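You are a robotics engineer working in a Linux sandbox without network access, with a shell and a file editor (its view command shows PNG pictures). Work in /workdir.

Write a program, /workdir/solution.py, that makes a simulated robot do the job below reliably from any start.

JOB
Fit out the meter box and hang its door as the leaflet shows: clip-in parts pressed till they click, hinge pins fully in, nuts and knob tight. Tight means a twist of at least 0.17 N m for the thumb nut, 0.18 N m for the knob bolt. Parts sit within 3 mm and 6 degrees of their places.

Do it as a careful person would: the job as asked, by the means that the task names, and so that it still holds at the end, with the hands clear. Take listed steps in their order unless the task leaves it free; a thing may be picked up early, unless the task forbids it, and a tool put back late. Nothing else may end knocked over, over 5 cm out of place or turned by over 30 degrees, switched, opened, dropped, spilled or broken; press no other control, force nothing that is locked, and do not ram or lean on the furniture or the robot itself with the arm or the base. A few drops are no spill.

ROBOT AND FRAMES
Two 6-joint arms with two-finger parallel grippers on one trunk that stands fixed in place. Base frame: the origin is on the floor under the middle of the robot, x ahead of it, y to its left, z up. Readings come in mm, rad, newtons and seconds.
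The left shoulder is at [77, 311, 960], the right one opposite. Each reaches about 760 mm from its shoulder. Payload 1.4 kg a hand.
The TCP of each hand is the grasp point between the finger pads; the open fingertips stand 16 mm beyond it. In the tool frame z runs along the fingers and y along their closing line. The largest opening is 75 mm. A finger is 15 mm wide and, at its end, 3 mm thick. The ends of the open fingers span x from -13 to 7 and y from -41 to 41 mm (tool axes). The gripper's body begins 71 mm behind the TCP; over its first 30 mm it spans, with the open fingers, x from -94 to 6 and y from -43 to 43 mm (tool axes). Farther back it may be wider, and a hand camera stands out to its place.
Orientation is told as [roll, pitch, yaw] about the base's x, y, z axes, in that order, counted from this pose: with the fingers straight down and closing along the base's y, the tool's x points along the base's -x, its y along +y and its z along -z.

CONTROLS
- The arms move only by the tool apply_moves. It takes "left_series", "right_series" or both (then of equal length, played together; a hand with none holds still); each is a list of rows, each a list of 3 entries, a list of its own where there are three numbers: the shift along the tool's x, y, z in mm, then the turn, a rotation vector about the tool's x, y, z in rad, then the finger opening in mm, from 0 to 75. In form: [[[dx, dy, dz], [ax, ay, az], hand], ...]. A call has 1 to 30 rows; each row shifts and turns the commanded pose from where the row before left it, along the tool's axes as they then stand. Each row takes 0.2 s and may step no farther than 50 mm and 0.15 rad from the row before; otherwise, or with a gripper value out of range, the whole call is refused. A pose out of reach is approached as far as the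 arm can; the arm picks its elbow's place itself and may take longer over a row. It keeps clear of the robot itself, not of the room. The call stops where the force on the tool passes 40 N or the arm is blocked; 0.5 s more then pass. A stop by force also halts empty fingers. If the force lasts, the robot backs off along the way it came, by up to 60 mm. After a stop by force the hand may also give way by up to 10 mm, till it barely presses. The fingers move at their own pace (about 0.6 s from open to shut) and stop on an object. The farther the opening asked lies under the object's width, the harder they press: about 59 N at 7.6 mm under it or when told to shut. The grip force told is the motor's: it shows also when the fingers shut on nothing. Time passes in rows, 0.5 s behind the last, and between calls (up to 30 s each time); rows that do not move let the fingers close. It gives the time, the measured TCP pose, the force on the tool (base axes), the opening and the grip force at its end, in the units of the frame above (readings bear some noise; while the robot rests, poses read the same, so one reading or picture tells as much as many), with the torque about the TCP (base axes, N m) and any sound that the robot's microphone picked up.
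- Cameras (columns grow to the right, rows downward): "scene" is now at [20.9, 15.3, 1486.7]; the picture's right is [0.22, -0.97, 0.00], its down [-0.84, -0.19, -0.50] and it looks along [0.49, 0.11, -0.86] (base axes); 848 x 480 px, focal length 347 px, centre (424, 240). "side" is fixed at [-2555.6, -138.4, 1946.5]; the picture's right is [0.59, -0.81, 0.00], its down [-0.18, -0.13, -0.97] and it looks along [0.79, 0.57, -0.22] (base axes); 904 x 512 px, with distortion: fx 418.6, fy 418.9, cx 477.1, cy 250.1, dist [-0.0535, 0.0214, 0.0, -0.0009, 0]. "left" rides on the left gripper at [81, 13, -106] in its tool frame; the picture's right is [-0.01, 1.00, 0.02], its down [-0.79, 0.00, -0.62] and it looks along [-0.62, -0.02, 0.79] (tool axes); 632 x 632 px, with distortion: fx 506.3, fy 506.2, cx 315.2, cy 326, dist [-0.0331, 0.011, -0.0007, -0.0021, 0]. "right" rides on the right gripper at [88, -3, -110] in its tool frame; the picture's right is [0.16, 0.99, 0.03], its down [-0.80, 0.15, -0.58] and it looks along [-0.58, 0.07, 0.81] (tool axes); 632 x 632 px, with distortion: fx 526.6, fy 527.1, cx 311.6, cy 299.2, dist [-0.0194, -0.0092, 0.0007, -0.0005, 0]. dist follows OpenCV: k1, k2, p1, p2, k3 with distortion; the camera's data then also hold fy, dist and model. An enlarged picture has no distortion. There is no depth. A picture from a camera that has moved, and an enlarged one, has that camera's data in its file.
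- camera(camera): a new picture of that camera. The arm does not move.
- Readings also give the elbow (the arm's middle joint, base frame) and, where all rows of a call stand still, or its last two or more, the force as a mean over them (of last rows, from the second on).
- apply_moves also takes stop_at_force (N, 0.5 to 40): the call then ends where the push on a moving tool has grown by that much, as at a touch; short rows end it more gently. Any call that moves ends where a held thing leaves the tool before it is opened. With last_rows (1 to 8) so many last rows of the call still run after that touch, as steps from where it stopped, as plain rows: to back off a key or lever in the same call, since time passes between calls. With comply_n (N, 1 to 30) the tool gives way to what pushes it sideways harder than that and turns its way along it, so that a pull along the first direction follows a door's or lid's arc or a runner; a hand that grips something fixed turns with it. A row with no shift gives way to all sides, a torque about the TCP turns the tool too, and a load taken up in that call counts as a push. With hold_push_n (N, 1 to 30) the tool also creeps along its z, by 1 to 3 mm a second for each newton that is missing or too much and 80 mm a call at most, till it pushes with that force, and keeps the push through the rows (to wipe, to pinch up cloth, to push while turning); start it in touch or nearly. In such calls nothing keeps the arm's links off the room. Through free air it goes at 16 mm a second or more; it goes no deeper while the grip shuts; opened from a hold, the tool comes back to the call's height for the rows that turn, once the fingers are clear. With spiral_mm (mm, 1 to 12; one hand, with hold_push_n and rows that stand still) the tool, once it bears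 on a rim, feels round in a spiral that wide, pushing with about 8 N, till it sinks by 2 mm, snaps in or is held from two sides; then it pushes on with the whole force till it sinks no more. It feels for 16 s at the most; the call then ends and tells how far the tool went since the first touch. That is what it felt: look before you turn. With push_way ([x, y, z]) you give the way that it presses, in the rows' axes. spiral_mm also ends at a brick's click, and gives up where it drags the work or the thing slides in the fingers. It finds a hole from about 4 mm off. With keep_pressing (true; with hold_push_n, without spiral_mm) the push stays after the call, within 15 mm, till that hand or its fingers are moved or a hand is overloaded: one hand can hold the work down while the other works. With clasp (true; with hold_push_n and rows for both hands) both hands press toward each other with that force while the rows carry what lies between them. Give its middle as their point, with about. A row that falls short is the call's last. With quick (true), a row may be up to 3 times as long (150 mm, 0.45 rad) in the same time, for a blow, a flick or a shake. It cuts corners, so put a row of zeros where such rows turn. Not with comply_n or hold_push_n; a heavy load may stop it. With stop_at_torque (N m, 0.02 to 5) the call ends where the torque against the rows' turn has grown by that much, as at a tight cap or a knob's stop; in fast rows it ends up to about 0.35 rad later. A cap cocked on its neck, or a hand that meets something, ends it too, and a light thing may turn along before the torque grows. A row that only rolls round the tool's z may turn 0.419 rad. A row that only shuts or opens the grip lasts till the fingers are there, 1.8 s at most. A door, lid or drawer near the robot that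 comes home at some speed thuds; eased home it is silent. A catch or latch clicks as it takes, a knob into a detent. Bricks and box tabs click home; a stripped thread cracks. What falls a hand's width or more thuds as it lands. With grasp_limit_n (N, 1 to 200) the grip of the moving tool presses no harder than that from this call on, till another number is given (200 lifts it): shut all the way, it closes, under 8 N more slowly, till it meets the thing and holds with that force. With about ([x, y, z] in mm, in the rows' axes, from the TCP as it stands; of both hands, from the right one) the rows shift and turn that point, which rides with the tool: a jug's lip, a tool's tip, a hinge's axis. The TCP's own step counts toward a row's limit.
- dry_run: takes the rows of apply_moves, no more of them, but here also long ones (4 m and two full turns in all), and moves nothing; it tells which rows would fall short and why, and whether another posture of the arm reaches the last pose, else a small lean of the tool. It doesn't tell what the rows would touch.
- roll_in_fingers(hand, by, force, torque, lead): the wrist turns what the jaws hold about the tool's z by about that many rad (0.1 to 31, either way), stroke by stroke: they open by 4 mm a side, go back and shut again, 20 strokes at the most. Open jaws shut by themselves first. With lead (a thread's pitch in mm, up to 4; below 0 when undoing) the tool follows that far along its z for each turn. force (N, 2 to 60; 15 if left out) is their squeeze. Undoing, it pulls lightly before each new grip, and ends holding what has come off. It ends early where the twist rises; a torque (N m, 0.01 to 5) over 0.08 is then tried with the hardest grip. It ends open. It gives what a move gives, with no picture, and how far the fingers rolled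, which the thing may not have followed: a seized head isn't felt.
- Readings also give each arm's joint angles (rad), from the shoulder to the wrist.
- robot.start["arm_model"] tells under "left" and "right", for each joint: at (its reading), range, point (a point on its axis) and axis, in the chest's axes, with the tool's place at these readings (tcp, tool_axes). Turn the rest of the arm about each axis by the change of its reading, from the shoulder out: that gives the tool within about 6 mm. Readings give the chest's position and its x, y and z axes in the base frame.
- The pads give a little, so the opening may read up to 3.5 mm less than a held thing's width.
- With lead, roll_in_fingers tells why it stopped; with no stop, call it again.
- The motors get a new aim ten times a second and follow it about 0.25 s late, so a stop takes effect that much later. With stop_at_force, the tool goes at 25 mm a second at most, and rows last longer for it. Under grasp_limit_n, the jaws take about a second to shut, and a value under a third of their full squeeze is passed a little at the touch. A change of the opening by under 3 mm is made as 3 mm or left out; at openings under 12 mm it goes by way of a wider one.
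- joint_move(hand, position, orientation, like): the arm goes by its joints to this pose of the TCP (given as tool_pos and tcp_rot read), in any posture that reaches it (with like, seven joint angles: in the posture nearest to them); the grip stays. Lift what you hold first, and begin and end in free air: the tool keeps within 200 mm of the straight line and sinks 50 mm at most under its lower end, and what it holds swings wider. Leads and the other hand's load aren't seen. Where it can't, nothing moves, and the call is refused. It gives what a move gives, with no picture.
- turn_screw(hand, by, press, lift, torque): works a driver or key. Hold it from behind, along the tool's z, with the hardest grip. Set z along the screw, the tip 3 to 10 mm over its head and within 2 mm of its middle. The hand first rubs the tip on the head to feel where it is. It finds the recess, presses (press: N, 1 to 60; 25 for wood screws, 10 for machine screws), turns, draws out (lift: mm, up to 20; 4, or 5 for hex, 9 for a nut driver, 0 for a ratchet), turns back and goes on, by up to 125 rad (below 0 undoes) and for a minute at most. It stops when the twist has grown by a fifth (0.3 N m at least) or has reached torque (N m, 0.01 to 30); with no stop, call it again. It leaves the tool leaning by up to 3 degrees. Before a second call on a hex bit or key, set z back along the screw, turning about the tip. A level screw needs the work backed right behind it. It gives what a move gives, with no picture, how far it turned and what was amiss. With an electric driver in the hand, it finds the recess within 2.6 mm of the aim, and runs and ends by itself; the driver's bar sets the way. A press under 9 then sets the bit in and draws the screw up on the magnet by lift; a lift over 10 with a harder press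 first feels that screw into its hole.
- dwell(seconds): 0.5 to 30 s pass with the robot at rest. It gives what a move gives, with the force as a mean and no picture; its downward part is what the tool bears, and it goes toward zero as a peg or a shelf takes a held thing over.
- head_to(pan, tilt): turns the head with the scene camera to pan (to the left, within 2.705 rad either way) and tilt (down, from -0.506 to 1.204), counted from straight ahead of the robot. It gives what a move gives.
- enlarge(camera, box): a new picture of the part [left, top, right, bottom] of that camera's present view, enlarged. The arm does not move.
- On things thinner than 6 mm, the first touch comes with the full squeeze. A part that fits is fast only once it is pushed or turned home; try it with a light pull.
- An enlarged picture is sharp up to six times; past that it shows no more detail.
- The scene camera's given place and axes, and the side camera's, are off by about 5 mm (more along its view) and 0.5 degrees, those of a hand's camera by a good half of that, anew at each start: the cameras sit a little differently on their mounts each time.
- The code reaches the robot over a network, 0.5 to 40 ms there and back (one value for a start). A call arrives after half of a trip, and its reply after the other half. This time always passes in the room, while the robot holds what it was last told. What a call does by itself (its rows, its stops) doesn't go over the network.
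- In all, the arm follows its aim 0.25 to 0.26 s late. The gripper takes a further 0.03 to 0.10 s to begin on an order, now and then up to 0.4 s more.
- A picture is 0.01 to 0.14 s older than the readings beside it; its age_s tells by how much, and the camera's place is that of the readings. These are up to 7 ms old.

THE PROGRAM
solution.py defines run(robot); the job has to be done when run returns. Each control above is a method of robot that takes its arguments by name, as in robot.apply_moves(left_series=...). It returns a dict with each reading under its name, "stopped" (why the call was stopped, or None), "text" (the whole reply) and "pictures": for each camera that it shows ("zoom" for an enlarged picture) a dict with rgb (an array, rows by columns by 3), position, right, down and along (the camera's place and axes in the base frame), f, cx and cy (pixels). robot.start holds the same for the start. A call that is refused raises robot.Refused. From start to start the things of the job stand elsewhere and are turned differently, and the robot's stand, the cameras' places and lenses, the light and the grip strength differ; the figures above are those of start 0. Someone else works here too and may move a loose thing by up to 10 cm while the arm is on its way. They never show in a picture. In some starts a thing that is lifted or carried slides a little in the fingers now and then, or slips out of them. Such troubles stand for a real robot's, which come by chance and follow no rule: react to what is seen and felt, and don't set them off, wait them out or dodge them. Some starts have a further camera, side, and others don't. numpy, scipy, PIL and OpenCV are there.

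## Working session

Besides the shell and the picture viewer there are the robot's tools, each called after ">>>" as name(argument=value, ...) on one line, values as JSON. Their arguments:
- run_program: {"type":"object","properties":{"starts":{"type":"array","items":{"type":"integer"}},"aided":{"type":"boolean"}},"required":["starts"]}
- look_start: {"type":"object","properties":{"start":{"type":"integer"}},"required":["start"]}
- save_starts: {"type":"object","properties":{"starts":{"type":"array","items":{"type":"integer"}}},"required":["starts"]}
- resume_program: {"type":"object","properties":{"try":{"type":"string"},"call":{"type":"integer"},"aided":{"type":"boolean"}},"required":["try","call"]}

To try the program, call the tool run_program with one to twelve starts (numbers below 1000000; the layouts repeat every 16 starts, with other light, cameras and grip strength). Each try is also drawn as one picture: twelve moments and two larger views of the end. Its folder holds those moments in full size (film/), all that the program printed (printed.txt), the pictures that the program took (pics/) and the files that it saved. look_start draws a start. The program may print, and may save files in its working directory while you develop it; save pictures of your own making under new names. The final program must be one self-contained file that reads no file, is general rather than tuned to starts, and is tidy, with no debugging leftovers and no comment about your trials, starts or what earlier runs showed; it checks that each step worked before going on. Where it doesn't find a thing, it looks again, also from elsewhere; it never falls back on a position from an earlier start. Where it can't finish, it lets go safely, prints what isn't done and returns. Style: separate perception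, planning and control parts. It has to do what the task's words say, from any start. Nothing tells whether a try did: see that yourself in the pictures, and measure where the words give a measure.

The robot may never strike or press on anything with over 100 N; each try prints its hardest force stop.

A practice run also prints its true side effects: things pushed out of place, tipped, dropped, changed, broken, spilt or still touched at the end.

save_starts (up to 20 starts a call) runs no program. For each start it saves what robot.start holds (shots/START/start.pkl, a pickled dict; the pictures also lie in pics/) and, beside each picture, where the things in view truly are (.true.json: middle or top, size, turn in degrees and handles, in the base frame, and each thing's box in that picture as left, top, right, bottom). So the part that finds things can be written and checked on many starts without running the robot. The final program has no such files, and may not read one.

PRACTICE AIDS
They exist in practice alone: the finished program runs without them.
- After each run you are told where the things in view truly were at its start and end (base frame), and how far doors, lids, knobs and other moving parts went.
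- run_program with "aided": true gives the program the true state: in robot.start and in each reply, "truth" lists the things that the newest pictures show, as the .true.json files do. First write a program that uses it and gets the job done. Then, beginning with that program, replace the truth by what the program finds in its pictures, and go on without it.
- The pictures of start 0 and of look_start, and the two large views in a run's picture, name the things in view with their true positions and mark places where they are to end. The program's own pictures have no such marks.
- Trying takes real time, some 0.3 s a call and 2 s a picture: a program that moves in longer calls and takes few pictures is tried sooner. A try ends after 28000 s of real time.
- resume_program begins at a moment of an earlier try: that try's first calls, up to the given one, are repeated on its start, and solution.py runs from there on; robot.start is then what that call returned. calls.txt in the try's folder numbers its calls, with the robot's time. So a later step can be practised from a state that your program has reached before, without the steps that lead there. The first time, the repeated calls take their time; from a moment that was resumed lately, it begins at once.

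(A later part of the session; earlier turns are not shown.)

```bash
cd /workdir && cat src/c_models.py
```

```text
# ======================================================================================
# The kit's parts at full size (a kit is some percent larger or smaller as a whole).
# Each part's frame has the box's axes once it is fitted: x right, y back, z up.
# ======================================================================================

ALONG_X = pose(rotation=rot(Y * math.pi / 2))
BENCH_TOP, BOARD_TOP, FLOOR, RAIL_TOP, RIM = -25.8, -11.7, 2.3, 7.8, 59.9
BOARD_X, BOARD_Y, BENCH_HALF, BENCH_FRONT = (-459.6, 459.6), (-195.2, 154.4), 575.0, -231.0
STUDS = ((-92.0, -10.0), (92.0, -10.0))
CABLE_HOLES, EARTH_HOLE = ((-88.0, -67.0), (88.0, -67.0)), (-42.0, -67.0)
KNOB_HOLE, HINGE_Y, HINGE_Z, HINGE_END = (0.0, -83.0), 112.0, 62.0, 134.0
RACK = np.array([-381.8, -141.35, BOARD_TOP])
PINS_IN_RACK = [pose(RACK + (30.5, y, 21.8), rot(-Y * math.pi / 2)) for y in (-24, 24)]
KNOB_IN_RACK = pose(RACK + (59.0, 0.0, 12.2), rot(Z * math.pi / 8))
FUSE_BASES, BASE_FLOOR = ((30.8, 25.5), (62.8, 25.5), (94.8, 25.5)), 10.7
SWITCH_FRAME, METER_FRAME, LINK_FRAME = (-89.1, 26.5), (-29.05, 2.4), (36.75, -37.55)
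CUT_OUT, DOOR_TOP = (-29.0, 45.9), 13.55


def box_items():
    items = fence((0, 0), (260.8, 200.8), 1.6, (FLOOR, RIM), "steel") + [block(264, 204, (0, FLOOR), "steel")]
    items += [block(228.3, (y - 6.6, y + 6.6), (FLOOR, RAIL_TOP), "steel", weight=0.5) for y in (-10.1, 67.5)]
    items += [drum(2.9, (RAIL_TOP, 22.0), "steel", at, 12) for at in STUDS]
    items += [Mark(circle(8.3, FLOOR, at), "hole") for at in CABLE_HOLES]
    items += [Mark(circle(5.8, FLOOR, EARTH_HOLE), "hole"), Mark(circle(3.1, RIM + 0.2, KNOB_HOLE, 12), "hole"),
              block(22.2, (-100.4, -73.0), (53.0, RIM + 0.2), "steel")]
    for side, ends in itertools.product((-1, 1), ((92.0, 104.0), (122.0, HINGE_END))):
        items.append(drum(5.25, sorted(side * np.array(ends)), "steel", (-HINGE_Z, HINGE_Y), 16).moved(ALONG_X))
    return items


def board_items():
    items = [block(BOARD_X, BOARD_Y, (BENCH_TOP, BOARD_TOP), "wood")]
    for side in (-1, 1):
        for x, y in (((107, 151), (-108, -102)), ((132, 151), (-102, -81)), ((132, 151), (82, 110))):
            items.append(block(side * np.array(x), y, (BOARD_TOP, 7), "iron", weight=0))
    return items


def rack_items():
    items = [block((-42.8, 76.6), 83.5, (0, 7.7), "wood"), block((45, 73), 28, (7.7, 26.2), "wood")]
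    for y in (-24, 24):
        items += [block((-9, 23), (y - 9, y + 9), (7.7, 19.8), "wood"),
                  block((-9, 23), (y - 9, y - 2.4), (19.8, 24), "wood"),
                  block((-9, 23), (y + 2.4, y + 9), (19.8, 24), "wood"),
                  block((-28, -16.7), (y - 2.7, y + 2.7), (7.7, 16.3), "wood")]
    return [item.moved(pose(RACK)) for item in items]


def fuse_board_items():
    items = [block(240, 123, (0, 4.1), "brown", bevel=0.5)]
    items += [Mark(circle(3.55, 4.1, (x, -37.5), 12), "hole") for x, _ in STUDS]
    for at, size in ((SWITCH_FRAME, (18.7, 54.9)), (METER_FRAME, (52.7, 92.7)), (LINK_FRAME, (44.7, 16.8))):
        items += fence(at, size, 3.0, (4.1, 9.1), "black")
    for at in FUSE_BASES:
        items += fence(at, (14.55, 42.5), 4.85, (BASE_FLOOR, 19.0), "white")
        items.append(block(24.25, 52.2, (4.1, BASE_FLOOR), "white").moved(pose((*at, 0))))
    return items


def door_items():
    x, y = CUT_OUT
    items = [block(271.3, 211.3, (0, DOOR_TOP), "steel"), block(68, (-17, -7), (33, 41.5), "steel", bevel=1.5),
             Mark(rectangle((x - 23.75, x + 23.75), (y - 18.75, y + 18.75), DOOR_TOP), "hole"),
             Mark(rectangle((31.7, 88.6), (27.3, 64.4), DOOR_TOP), "yellow"),
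             Mark(circle(4.25, DOOR_TOP, KNOB_HOLE, 12), "hole")]
    for side in (-1, 1):
        strap = sorted((side * 105.2, side * 120.7))
        items += [block((side * 26, side * 34), (-17, -7), (DOOR_TOP, 33), "steel", bevel=1.0),
                  block(strap, (85.3, 107.5), (DOOR_TOP, DOOR_TOP + 1.6), "steel"),
                  drum(5.25, strap, "steel", (-13.0, HINGE_Y), 16).moved(ALONG_X)]
    return items


def meter_items():
    return [block(51.8, 92, (0, 7.9), "black", bevel=0.8), block(51.5, (-14.9, 46), (7.9, 34.3), "black", bevel=2.0),
            block(42.9, (-42.9, -20), (7.9, 18.2), "black", bevel=0.7),
            Mark(rectangle(44.5, (-14.3, 42.0), 34.3), "white"), Mark(rectangle(37.2, (19.8, 34.65), 34.3), "ink"),
            *(Mark(circle(3.0, 18.2, (x, -31.3), 12), "brass") for x in (-15, -5, 5, 15))]


def grommet_items(radius, colour):
    spigot, recess = radius - 5.0, radius - 6.5
    return [drum((spigot - 1.3, spigot), (0, 1.6), colour, weight=0.6), drum(spigot, (1.6, 5.5), colour, weight=0.6),
            drum(radius, (5.5, 14.0), colour), drum((radius, recess), (14.0, 17.0), colour, weight=0.6),
            Mark(circle(recess, 17.0), "hole", weight=0)]


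def nut_items():
    return [drum(7.0, (0, 6.0), "brass"), drum(11.6, (6.0, 16.0), "brass", sides=12),
            Mark(circle(3.1, 16.0), "hole"), Mark(circle(3.1, 0.0)[::-1], "hole")]


def carrier_items():
    return [block(14, 42, (0, 11.3), "white", bevel=0.6), block(14, 42, (11.3, 16.9), "ivory", bevel=1.5),
            block(11, 30, (16.9, 31), "white", bevel=2.6)]


def link_items():
    return [block(44, 15.8, (0, 8.2), "black", bevel=1.0), block(39.8, 11.2, (8.2, 19.1), "brass", bevel=0.5),
            *(Mark(circle(3.25, 19.1, (x, 0), 12), "screw") for x in (-13, 0, 13))]


def switch_items():
    return [block(17.9, 54, (0, 23.9), "white", bevel=0.7), block(17.9, 28, (23.9, 33.1), "white", bevel=0.7),
            block(12, 5.8, (33.1, 39), "red", bevel=1.0)]


def pin_items():
    return [drum((0.4, 2.0), (0, 4.5), "steel", sides=12), drum(2.0, (4.5, 43.5), "steel", sides=12),
            drum(5.5, (43.5, 61.0), "steel")]


def window_items():
    return [*fence((0, 0), (40, 30), 3.4, (0, 4.0), "black"), *fence((0, 0), (40, 30), 8.0, (4.0, 12.7), "black")]


def knob_items():
    return [drum(15.0, (20.0, 32.0), "grey", sides=8, smooth=False, bevel=0.5), drum(8.0, (14.0, 20.0), "grey"),
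            drum(2.8, (3.0, 14.0), "steel", sides=12), drum((1.2, 2.8), (0, 3.0), "steel", sides=12)]


BOX, BOARD, RACK_SHAPE = Shape(box_items(), 3.0), Shape(board_items(), 8.0), Shape(rack_items())
UP, DOWN, ON_X, ON_Y = [np.eye(3)], [rot(X * math.pi)], [rot(Y * math.pi / 2)], [rot(X * math.pi / 2)]


def bench_relief(home, bodies):
    """The relief of some bodies on the bench; `home` is the box as it first stood there."""
    void = home.world(rectangle(3000, (BENCH_FRONT - 800, BENCH_FRONT - 45), BENCH_TOP))
    return Relief(void[0, 2], void, bodies)


class Kind:
    """A sort of part.

    `colour` tells it from the bench, `rests` are the ways it can lie, `folds` counts the turns about z that
    leave it alike, `holds` are the pairs of faces to take it by, `weight` is in newtons, and `leans` are the
    angles by which it may tilt at a step in the ground.
    """

    def __init__(self, name, items, colour, rests, folds, holds, weight=0.2, leans=(0.3, 0.6, 0.9)):
        self.name, self.colour, self.rests, self.holds = name, colour, rests, holds
        self.weight, self.leans = weight, leans
        self.round, self.large = folds >= 8, Shape(items, 0).radius > 100
        self.shape = Shape(items, 3.0 if self.large else 1.5)
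        self.least_score = 0.3 if self.large else {"steel": 0.2, "grey": 0.23}.get(colour, 0.3)
        self.stands = rests[:2] if len(rests) > 1 and abs(rests[1][2, 2]) < 0.1 else rests[:1]
        self.alike = np.array([pose(rotation=rot(Z * 2 * math.pi * k / folds)) for k in range(folds)])


Hold = collections.namedtuple("Hold", "across up width length height middle")


def sides(across, width, length, z, at=(0, 0)):
    """A hold by two upright faces."""
    return Hold(across, Z, width, length, z[1] - z[0], np.array([*at, np.mean(z)]))


def ends(width, length, breadth):
    """A hold by top and bottom, for a part that lies on its side."""
    return Hold(Z, Y, width, length, breadth, width / 2 * Z)


CABLE_GROMMET = Kind("cable grommet", grommet_items(13.0, "black"), "black", UP + ON_X + DOWN, 24,
                     [sides(X, 25.7, 9, (5.5, 14)), ends(17, 11, 11)])
EARTH_GROMMET = Kind("earth grommet", grommet_items(10.6, "green"), "green", UP + ON_X + DOWN, 24,
                     [sides(X, 21.0, 9, (5.5, 14)), ends(17, 8, 8)])
FUSE_BOARD = Kind("fuse board", fuse_board_items(), "brown", UP, 1,
                  [sides(Y, 52.2, 24, (4.1, 19), FUSE_BASES[0]), sides(X, 4.85, 36, (11, 19), (21.1, 23)),
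                   sides(X, 36.85, 36, (11, 19), (37.1, 23))], 2.0, (0.12, 0.35))
NUT = Kind("thumb nut", nut_items(), "brass", UP + ON_X + DOWN, 12, [sides(X, 22.5, 9, (6, 16)), ends(16, 11, 11)])
CARRIER = Kind("fuse carrier", carrier_items(), "white", UP + ON_X + DOWN + ON_Y, 2,
               [sides(X, 11, 27, (18, 30)), sides(Y, 30, 9, (18, 30)), sides(Y, 42, 13, (0, 16)),
                sides(X, 14, 40, (0, 16)), ends(31, 8, 25)])
LINK = Kind("neutral link", link_items(), "brass", UP + ON_Y + DOWN, 2,
            [sides(Y, 11.2, 39, (8.2, 19)), sides(X, 39.8, 11, (8.2, 19)), ends(19.1, 39, 11)], 0.4)
SWITCH = Kind("main switch", switch_items(), "white", UP + ON_X + ON_Y, 2,
              [sides(X, 17.9, 28, (15, 33)), sides(Y, 54, 17, (8, 23.9)), sides(Y, 28, 17, (23.9, 33))], 0.5)
METER = Kind("electric meter", meter_items(), "black", UP + ON_X + [ON_X[0].T], 1,
             [sides(X, 51.5, 44, (12, 33), (0, 7)), sides(Y, 60.9, 44, (19, 33), (0, 15.5))], 1.5)
COVER = Kind("terminal cover", [block(48.6, 28.6, (0, 15.9), "yellow", bevel=0.6)], "yellow", UP + ON_Y, 2,
             [sides(X, 48.6, 28, (2, 15.9)), sides(Y, 28.6, 48, (2, 15.9))])
DOOR = Kind("case door", door_items(), "steel", UP, 1,
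            [sides(Y, 10, 50, (33, 41.5), (0, -12)), sides(X, 68, 10, (20, 41), (0, -12))], 4.5, (0.12, 0.3))
PIN = Kind("hinge pin", pin_items(), "steel", ON_X, 24, [sides(X, 10.9, 7, (43.5, 61))])
KNOB = Kind("knob bolt", knob_items(), "grey", DOWN + ON_X + UP + [rot(Y * 62 * DEG)], 8,
            [sides(X, 29.0, 11, (20, 32))], leans=(-0.15, 0.4, 0.8))
WINDOW = Kind("sight window", window_items(), "black", UP + DOWN, 2,
              [sides(X, 56, 45, (4, 12.7)), sides(Y, 46, 55, (4, 12.7))])


# ======================================================================================
# The gripper, in the tool's frame.
# ======================================================================================

FINGER_FRONT, FINGERTIP, PAD_MIDDLE = 6.0, 16.5, (0, 0, 9.0)
FINGER_SECTIONS = (  # z, x of the back edge, then the inner and outer face's distance from the opening
    (15.0, -6.2, -0.2, 2.55), (-11.5, -29.8, 0.7, 7.3), (-37.0, -54.3, 2.75, 17.9),
    (-51.0, -94.0, 4.0, 23.0), (-65.0, -94.0, 4.0, 24.0))


def finger_rings(opening, side):
    return [rectangle((back, FINGER_FRONT), (side * (opening / 2 + inner), side * (opening / 2 + outer)), z)
            for z, back, inner, outer in FINGER_SECTIONS]


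@functools.lru_cache(maxsize=64)
def gripper_shape(opening):
    """What the gripper hides from a camera, and the outline of its fingers."""
    items = [block((-88, 7), 120, (-85, -64), "dark", weight=0), drum(29, (-200, -85), "dark", (-44, 0), 8, weight=0)]
    for side in (-1, 1):
        rings = finger_rings(opening, side)
        items += [Piece(rings[k + 1], rings[k], "dark", weight=float(k < 2)) for k in range(4)]
    shape = Shape(items, 1.5)
    shape.smooth[:] = True
    return shape


@functools.lru_cache(maxsize=256)
def gripper_balls(opening, camera=(90, 0, -118)):
    """Balls (x, y, z, radius) that cover the gripper and its camera, for checking clearances."""
    balls = []
    for side in (-1, 1):
        rings = finger_rings(opening, side)
        rings[0][:, 2] = FINGERTIP
        for k, (step, radius) in enumerate(((3.5, 0.0), (6.5, 1.0), (12.0, 3.0), (16.0, 4.0))):
            for share in np.arange(0, 1, step / (rings[k][0, 2] - rings[k + 1][0, 2])):
                ring = rings[k] + share * (rings[k + 1] - rings[k])
                for a, b in zip(ring, np.roll(ring, -1, 0)):
                    count = math.ceil(norm(b - a) / (2 * step))
                    balls += [(*(a + (b - a) * i / count), radius) for i in range(count)]
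    balls += [(x, y, -75, 13) for x in (-80, -60, -40, -20, -2) for y in (-33, -11, 11, 33)]
    balls += [(-44, 0, z, 33) for z in (-100, -125, -150, -175)] + [(-78, 0, -95, 22), (*camera, 17)]
    balls += [(*(np.array([-15, 0, camera[2]]) * (1 - t) + np.array(camera) * t), 8) for t in np.arange(0.1, 1, 0.1)]
    return np.array(balls, float)
```

```bash
cd /workdir && cat src/g_planning.py
```

```text
# ======================================================================================
# Planning: grasps, places to set a part down between grasps, and ways through the air.
# ======================================================================================

HOVER, STROKE_STEP, STROKE_PLAY = 28.0, 7.5 * DEG, 12.0
PARKED = {hand: AS_READ[hand].forward((pan, -0.55, 1.85, 1.4, 0, 0)) for hand, pan in zip(HANDS, (0.6, -0.15))}
WORKING_DISTANCE, LONGEST_PULL = 470.0, 150.0
WALL_GRIPS, WALL_CONTACT = (-98, 98), {True: (FINGER_FRONT, 0, -18), False: (-6, 0, FINGERTIP)}
HIDING_PLACES = (-300, -70, 0), (-70, -70, 0), (-80, 125, 0), (80, 125, 0), (70, -70, 0), (300, -70, 0)
Grasp = collections.namedtuple("Grasp", "hand tool width")
Transfer = collections.namedtuple("Transfer", "grasp place final")


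def touches(body, tool, balls, shifts):
    """For each shift of the tool, whether the balls that ride on it touch a body."""
    return (body.distance(apply(tool, balls[:, :3]) + np.asarray(shifts)[:, None]) <= balls[:, 3]).any(1)


@functools.lru_cache(maxsize=None)
def grasp_table(kind, scale):
    """All sound grasps on a kind: the tool's poses in the part's frame, the widths and how poorly each holds.

    The same list is repeated for each turn that leaves the part alike.
    """
    body, rows, folds = Body(kind.shape, np.eye(4), scale), [], len(kind.alike)
    grid = np.array(list(itertools.product(np.linspace(-0.45, 0.45, 10), repeat=2)))
    for hold in kind.holds:
        along, height, width, middle = cross(hold.across, hold.up), hold.height, hold.width * scale, hold.middle * scale
        face = middle + grid @ np.array([along * min(hold.length, 30), hold.up * height]) * scale
        balls, angles = gripper_balls(round(width + 2)), np.arange(0, 360 / (folds if hold.across is Z else 1), 7.5) * DEG
        ways_round = (1,) if folds > 1 and hold.up is Z else (1, -1)
        for angle, way, depth in itertools.product(angles, ways_round, (0, 2, 4, 6.5, 10)):
            rotation = frame(way * hold.across, math.sin(angle) * along - math.cos(angle) * hold.up)
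            tool = pose(middle - rotation @ (0, 0, FINGERTIP - depth), rotation)
            x, _, z = apply(inverse(tool), face).T
            on_pad = (z < FINGERTIP) & (z > -5) & (x < FINGER_FRONT) & (x > -6 - 0.5 * (FINGERTIP - z))
            area = on_pad.mean() * min(hold.length, 30) * height
            if area > 25 and not touches(body, tool, balls, [0 * Z])[0]:
                cramped = sum(touches(body, tool, balls, miss * np.array([X, -X, Z]) @ rotation.T).any() for miss in (1.5, 3))
                scant = ramp(area, min(0.95 * hold.length * height, 150), 25)
                rows.append((tool, width, 2.5 * (cramped + scant) + 2 * (hold.across is Z)))
    tools, widths, flaws = map(np.array, zip(*rows))
    return (kind.alike[:, None] @ tools).reshape(-1, 4, 4), *np.tile([widths, flaws], len(kind.alike))


def lifted(tools, height, axis=Z):
    tools = np.array(tools)
    tools[..., :3, 3] += height * axis
    return tools


def way_out(tool):
    """The steepest way up that runs along the fingers' pads."""
    return unit(Z - tool[2, 1] * tool[:3, 1])


def pressing_pose(body, tool, opening):
    """From a grasp on a body, the pose in which the fingertips stand on its top, and the point where they do."""
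    axis = body.pose[:3, 2]
    edge = np.clip(-60 * axis @ tool[:3, 0], -FINGER_FRONT, FINGER_FRONT), 0, FINGERTIP
    along = unit(cross(tool[:3, 1], axis))
    tool = shifted(tool, along * ((body.pose[:3, 3] - apply(tool, edge)) @ along))
    shifts = np.arange(45, -1, -0.25)[:, None] * axis
    tool = shifted(tool, shifts[touches(body, tool, gripper_balls(round(opening)), shifts).argmax()])
    return tool, apply(tool, edge)


def room_within(home, points):
    """How far points keep from the leaflet behind the box, the wall at the bench's end, the robot's deck and its trunk."""
    x, y, z = np.moveaxis(home.local(points), -1, 0)
    room = np.minimum(np.maximum(BOARD_Y[1] + 12 + 0.2 * z - y, np.abs(x) - 300), 610 - x)
    x, y, z = np.moveaxis(points, -1, 0)
    return np.minimum.reduce([room, np.maximum(x - 175, z - 860), np.hypot(x - 60, np.maximum(np.abs(y) - 300, 0)) - 60])


class Space:
    """The room that the hands have: over the relief and within the bounds."""

    MARGINS = (0, 1, 2, 3, 4, 6, 8, 11, 15, 19, 24, 30, 38, 48)

    def __init__(self, relief, home, chains):
        self.relief, self.home, self.chains = relief, home, chains

    def balls(self, hand, opening, load=None):
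        balls = gripper_balls(round(opening), self.chains[hand].camera).copy()
        balls[:, 3] += 0.015 * np.linalg.norm(balls[:, ::2] - (0, FINGERTIP), axis=1)
        if load is None:
            return balls
        points = load.world(load.shape.points[thin_out(len(load.shape.points), 200)])
        return np.vstack([balls, np.column_stack([points, np.zeros(len(points))])])

    def clearance(self, tools, balls, steps=(-2, 0, 1, 2, 3, 5)):
        """For each tool pose, how far the balls keep from the relief (up to the last step), and from the bounds."""
        points = (balls[:, :3] @ np.swapaxes(tools[:, :3, :3], 1, 2) + tools[:, None, :3, 3]).astype(np.float32)
        cells, free = self.relief.cells(points), np.full(points.shape[:2], -999.0, np.float32)
        over = points[..., 2] - balls[:, 3].astype(np.float32) - np.float32(self.relief.bench)
        for step in steps:
            margins = np.abs(np.subtract.outer(balls[:, 3] + step, self.MARGINS)).argmin(1)
            for number in np.unique(margins):
                some = np.flatnonzero(margins == number)
                heights = self.relief.grown(self.MARGINS[number]).ravel()[cells[:, some]]
                free[:, some] = np.maximum(free[:, some], np.minimum(over[:, some] - heights / np.float32(10), step))
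        return np.column_stack([free.min(1), (room_within(self.home, points) - balls[:, 3]).min(1)])

    def blindness(self, hand, tools, target, rod=0 * Z):
        """For each tool pose, from 0 to 1, how badly the hand's camera sees a point, or a rod's length there."""
        to_eyes = tools[:, :3, :3] @ self.chains[hand].camera + tools[:, :3, 3] - target
        rays = target + np.linspace(0.08, 0.9, 50)[:, None, None] * to_eyes
        hidden = ramp((self.relief.height(rays, 1) - rays[..., 2]).max(0), -2, 4)
        grazing, end_on = ramp(unit(to_eyes)[:, 2], 0.45, 0.1), ramp(np.abs(unit(to_eyes) @ rod), 0.7, 1.0)
        return np.maximum.reduce([hidden, grazing, end_on])

    def route(self, hand, start, goal, opening, load=None):
        """Joint waypoints from one posture to another, by the lowest way that keeps clear."""
        chain, balls, steps = self.chains[hand], self.balls(hand, opening, load), (0, 3, 6, 12)
        ends = np.array([chain.forward(start), chain.forward(goal)])
        at_ends = self.clearance(ends, balls, steps)
        best, least = None, math.inf
        for between in detours(chain, ends):
            corners = [start, *between, goal]
            path = np.vstack([np.linspace(a, b, 2 + int(sweep(b - a) / 14)) for a, b in zip(corners, corners[1:])])
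            tools, deck_room = chain.forward(path), chain.deck_room(path)
            away = np.linalg.norm(tools[:, None, :3, 3] - ends[:, :3, 3], axis=2)
            needed = np.minimum((at_ends - 2.5 + 0.15 * np.maximum(away - 60, 0)[..., None]).min(1), 11)
            lack = max((needed - self.clearance(tools, balls, steps)).max(), min(*deck_room[[0, -1]], 16) - 2 - deck_room.min())
            if lack < least:
                best, least = corners, lack
            if lack <= 0:
                break
        return best if least < 8 else None

    def pose_costs(self, hand, joints, tools, opening):
        """For each tool pose, a cost: the way from a posture, and more if it is hard to reach, leans or is cramped."""
        postures, margins = self.chains[hand].solve(tools)
        costs = np.array([sweep(posture - joints) for posture in postures]) + 2e4 * np.maximum(0.16 - margins, 0)
        costs += 1e3 * ramp(tools[:, 2, 2], -0.5, 0)
        free, some = np.full(len(tools), -np.inf), np.argsort(costs)[:200]
        free[some] = self.clearance(tools[some], self.balls(hand, opening)).min(1)
        return costs + 400 * np.maximum(2 - free, 0)

    def roomy_opening(self, hand, tool, width):
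        """A wide opening for a grasp that still leaves the fingers room, and that room."""
        openings = [min(width + spare, 75) for spare in (5, 7, 9, 12, 16)]
        rooms = [self.clearance(tool[None], self.balls(hand, opening)).min() for opening in openings]
        return max(zip(openings, rooms), key=lambda pair: 0.3 * pair[0] + min(3 * pair[1], pair[1], 4.0))


def detours(chain, ends):
    """Postures to pass through between two tool poses: none, then ever higher ones, and nearer to the robot."""
    yield []
    for rise, back in sorted(itertools.product((0, 20, 45, 75, 110, 150), (0, 50, 110)), key=sum):
        height = ends[:, 2, 3].max() + rise
        ups = [chain.reach_for(lifted(end, (height - end[2, 3]) * share)) for end in ends for share in (0.5, 1)]
        backs = [chain.reach_for(shifted(chain.forward(up), -back * X)) for up in ups[1::2] if back]
        yield [ups[0], ups[1], *backs, ups[3], ups[2]]


class Planner:
    """Finds the cheapest chain of picks and puts that takes a part from where it lies to one of some places."""

    PICK_COST = 4.0

    def __init__(self, kind, scale, space, failed=()):
        self.tools, self.widths, flaws = grasp_table(kind, scale)
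        self.space, self.middle, self.folds = space, kind.shape.middle * scale, len(kind.alike)
        self.slender = kind is PIN
        self.flaws = flaws + np.random.default_rng(len(failed)).uniform(0, len(failed), (2, len(flaws)))
        for grasp in failed:
            unlike = (((self.tools[:, 2] - grasp.tool[2]) / [0.3, 0.3, 0.3, 4]) ** 2).sum(1)
            self.flaws[HANDS.index(grasp.hand)] += 2 * np.exp(-unlike) * (self.widths == grasp.width)

    def _reach_costs(self, place, approach):
        """For each hand and grasp, the cost of the postures at a place and at the start of the approach to it."""
        tools = place @ self.tools
        costs = np.full((2, len(tools)), np.inf)
        some = np.flatnonzero(tools[:, 2, 2] < -0.1)
        lean = np.arccos(-tools[some, 2, 2].clip(-1, 1))
        lean = lean ** 2 + 3 * ramp(lean, 0.95, 1.45)
        for number, hand in enumerate(HANDS):
            if norm(place[:2, 3] - ARM_BASE[hand][:2]) < 820:
                there, before = self.space.chains[hand].solve([tools[some], lifted(tools[some], 1, approach)])[1]
                margin = np.minimum(there, before + 0.02)
                costs[number, some] = np.where(margin > 0.09, 2 * ramp(margin, 0.25, 0.09) + lean, np.inf)
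        return costs

    def _crowding_costs(self, place, costs, spare):
        """Adds the costs of coming close to things, with the fingers opened by `spare`, and of a poor view."""
        for (number, hand), width in itertools.product(enumerate(HANDS), np.unique(self.widths)):
            some = np.flatnonzero(np.isfinite(costs[number]) & (self.widths == width))
            balls = self.space.balls(hand, min(width + spare, 75))
            if len(some):
                costs[number, some], before = np.inf, costs[number].copy()
                some = some[self.space.clearance(place @ self.tools[some], balls[::-5], (0,)).min(1) >= 0]
                free = self.space.clearance(place @ self.tools[some], balls).min(1)
                blind = self.space.blindness(hand, lifted(place @ self.tools[some], 15), apply(place, self.middle) + 5 * Z,
                                             self.slender * place[:3, 2])
                costs[number, some] = before[some] + np.where(free > 0, 4 * ramp(free, 4.5, 0) ** 2, np.inf) + 6 * blind
        return costs

    def first_transfer(self, start, goals, stops, approach):
        """The first pick and put of the best chain, or None.

        `stops` are places where the part may be set down; the goals are come at from a shift of `approach`.
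        """
        places, approaches = [start, *goals, *stops], [HOVER * Z] + [approach] * len(goals) + [HOVER * Z] * len(stops)
        costs = np.array([self._reach_costs(*pair) for pair in zip(places, approaches)]) + self.flaws / 2
        tilts = np.abs((np.array(places)[:, None, 2, :3] * self.tools[:, :3, 1]).sum(-1))
        costs[0] += np.where(tilts[0] < 0.65, 6 * tilts[0] ** 2, np.inf)
        costs[1 + len(goals):] += np.where(tilts[1 + len(goals):, None] < 0.1, 0, np.inf)
        by_turn, checked = costs.reshape(len(places), 2, self.folds, -1), set()
        while True:
            chain = self._cheapest_chain(by_turn.min(2).reshape(len(places), -1), len(goals))
            if not chain:
                return None
            fresh = {0, *(place for _, place in chain)} - checked
            if not fresh:
                number, index = divmod(chain[0][0], by_turn.shape[3])
                pick, put = self.tools[index::by_turn.shape[3]][by_turn[[0, chain[0][1]], number, :, index].argmin(1)]
                grasp = Grasp(HANDS[number], pick, self.widths[index])
                return Transfer(grasp, places[chain[0][1]] @ put @ inverse(pick), len(chain) == 1)
            for place in fresh:
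                self._crowding_costs(places[place], costs[place], 5 if 0 < place <= len(goals) else 7)
            checked |= fresh

    def _cheapest_chain(self, costs, goal_count):
        """Pairs of grasp and place that lead from place 0 to a goal."""
        to_go = np.full(len(costs), np.inf)
        to_go[1:1 + goal_count] = 0
        stages = []
        for _ in range(4):
            onward = costs + to_go[:, None]
            totals = costs + onward.min(0) + self.PICK_COST
            to_go = totals.min(1)
            stages.append((to_go[0], totals.argmin(1), onward))
            to_go[0] = np.inf
            if min(stage[0] for stage in stages) < to_go.min() + self.PICK_COST:
                break
        length = int(np.argmin([stage[0] for stage in stages]))
        chain, place = [], 0
        for _, grasps, onward in stages[length::-1] if np.isfinite(stages[length][0]) else []:
            chain.append((grasps[place], int(onward[:, grasps[place]].argmin())))
            place = chain[-1][1]
        return chain


def turning_stroke(kind, scale, place, space):
    """The best hand, and its tool's poses through one clockwise stroke, to turn a part about its upright axis."""
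    tools, widths, flaws = grasp_table(kind, scale)
    some = (tools[:, 0, 1] > 0.999) & (tools[:, 2, 2] < -0.6) & (flaws < flaws.min() + 1.2)
    count = round(2 * math.pi / STROKE_STEP)
    turns = place @ np.array([pose(rotation=rot(-Z * k * STROKE_STEP)) for k in range(count)])
    best, most = None, -math.inf
    for hand, (tool, flaw) in itertools.product(HANDS, zip(tools[some], flaws[some])):
        poses = turns @ tool
        good = space.chains[hand].solve([poses, lifted(poses, 15)])[1].min(0) > 0.13
        if good.sum() > 4:
            good[good] = space.clearance(poses[good], space.balls(hand, widths[0] + STROKE_PLAY)).min(1) > 0.9
            lengths = [min(np.argmin(np.append(np.roll(good, -first), False)), 25) for first in range(count)]
            first = int(np.argmax(lengths))
            merit = math.log(lengths[first] + 1) - 0.7 * flaw - 2.0 * math.acos(max(-tool[2, 2], 0) - 1e-9)
            if lengths[first] > 4 and merit > most:
                best, most = (hand, np.roll(poses, -first, 0)[:lengths[first]], widths[0]), merit
    return best


def next_aim(tries, sight):
    """Where to aim across a seat, given pairs of an earlier aim and the spot where the part then came to a stop.

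    The seat is sought near its middle, farther along the line of sight, and away from the spots tried in vain.
    """
    if not tries:
        return np.zeros(3)
    aims, stops = np.swapaxes(tries, 0, 1)
    spots = np.array(list(itertools.product(*[np.linspace(-4, 4, 33)] * 2, [0])))
    spread_out = np.sum(spots @ np.linalg.inv(1.2 * np.eye(3) + 4 * np.outer(sight, sight)) * spots, 1)
    untried = np.prod(1 - 0.7 * np.exp(-np.sum((spots[:, None] - stops) ** 2, 2) / 1.2), 1)
    return spots[np.argmax(np.exp(-spread_out / 2) * untried)] - (stops - aims).clip(-3, 3).sum(0) / (len(aims) + 2)


def resting_places(kind, box, relief, near, stands=None):
    """Ways to set a part down on free spots of the board: before each arm, between them and near a point."""
    top = box.world((0, 0, BOARD_TOP))[2]
    flat = np.abs(relief.bench + relief.grown(0) / 10 - top) < 1
    room = cv2.distanceTransform(flat.astype(np.uint8), cv2.DIST_L2, 3)[::4, ::4]
    spots = np.moveaxis(np.indices(room.shape), 0, -1) * 4 + relief.CORNER
    radius = kind.shape.radius * box.scale
    places = []
    for wish in ((450, 250), (400, 110), (340, 0), (400, -110), (450, -250), near[:2]):
        cost = np.linalg.norm(spots - wish, axis=2) - 6 * np.minimum(room, radius + 30) + 1e4 * (room < radius + 4)
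        best = np.unravel_index(cost.argmin(), cost.shape)
        if cost[best] > 5e3 or any(norm(place[:2, 3] - spots[best]) < 40 for place in places):
            continue
        for rest, yaw in itertools.product(stands or kind.stands, np.arange(0, 360, 30)):
            if abs(rest[2, 2]) > 0.9 and yaw * len(kind.alike) >= 360:
                continue
            body = Body(kind.shape, pose(rotation=rot(Z * yaw * DEG) @ rest), box.scale)
            places.append(shifted(body.pose, np.append(spots[best] - body.middle[:2], top - body.corners[:, 2].min())))
    return places


def wide_resting_places(kind, box, home, relief):
    """Ways to lay the fuse board or the door down so that it lies firm: on the board, or across the box's rim."""
    corners = kind.shape.pieces[0].corners[:4] * box.scale
    outline = np.vstack([np.linspace(a, b, int(norm(b - a) / 3)) for a, b in zip(corners, np.roll(corners, -1, 0))])
    inside = np.vstack([outline[::4] * share for share in np.linspace(0.1, 1, 10)])
    sole = outline.clip(corners[0] + (9, 9, 0), corners[2] - (9, 9, 0))
    spots = np.array(list(itertools.product(range(350, 651, 30), range(-450, 541, 30), [0])))
    places = []
    for yaw, level in itertools.product(np.arange(0, 180, 15) * DEG + yaw_of(box.pose), (BOARD_TOP, RIM)):
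        turn, height = rot(Z * yaw), box.world((0, 0, level))[2]
        tops = relief.height(spots[:, None] + inside @ turn.T, 8).max(1)
        for spot in spots[np.abs(tops - height) < 1]:
            feet = spot + sole @ turn.T
            feet = feet[relief.height(feet, 1) > height - 1, :2].astype(np.float32)
            if len(feet) > 2 and cv2.pointPolygonTest(cv2.convexHull(feet), spot[:2].tolist(), True) > 22:
                if room_within(home, spot + outline @ turn.T + height * Z).min() > 5:
                    places += [pose(spot + height * Z, turn @ rot(Z * half)) for half in (0, math.pi)]
    return places


def wall_pose(chain, box, x, pulling):
    """A pose in which the shut fingers hook behind the box's front wall, or else point at its face."""
    spot = box.world((x, -100.4, RIM) if pulling else (x, -102, 30))
    outward = unit(chain.outward(spot) + (0 if pulling else 2) * box.pose[:3, 1])
    angles = np.array(list(itertools.product(np.arange(0.1, 0.9, 0.03), [0]) if pulling
                           else itertools.product(np.arange(0.66, 1.1, 0.03), np.arange(0, 0.9, 0.1))))
    turns = [rot(math.copysign(slant, x) * Z) @ frame(-box.pose[:3, 0], math.sin(lean) * outward - math.cos(lean) * Z)
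             for lean, slant in angles]
    tools = [pose(spot - turn @ WALL_CONTACT[pulling], turn) for turn in turns]
    margins = chain.solve([tools, lifted(tools, 20)])[1].min(0)
    return tools[np.argmax(np.minimum(margins, 0.14) - 0.01 * np.abs(angles - (0 if pulling else 0.9, 0)).sum(1))]


def viewing_poses(mount, box, spot, distance):
    """Many tool poses from which a hand's camera looks at a spot from about a distance, and from a safe height."""
    random, tools = np.random.default_rng(0), []
    for _ in range(2500):
        rotation = rot(Z * random.uniform(-1.9, 1.9)) @ rot(np.append(random.uniform(-0.6, 0.6, 2), 0)) @ TOOL_DOWN
        sight = apply(mount, distance * random.uniform((-0.1, -0.1, 0.8), (0.1, 0.1, 1.2)) - 35 * Y)
        tools.append(pose(spot - rotation @ sight, rotation))
    return np.array([tool for tool in tools if tool[2, 3] > box.world((0, 0, RIM))[2] + 0.5 * distance - 85])


def unlike_postures(chain, tools, count):
    """Of the tool poses that are well within reach, up to so many postures that are as unlike as can be."""
    joints, margins = chain.solve(tools.reshape(-1, 4, 4))
    joints, chosen = joints[margins > 0.22], []
    for _ in range(min(count, len(joints))):
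        distances = np.linalg.norm((joints[:, None] - (chosen or [np.median(joints, 0)])) * [2, 2, 1, 1, 1, 0.5], axis=2)
        chosen.append(joints[distances.min(1).argmax() if chosen else distances.argmin()])
    return chosen
```

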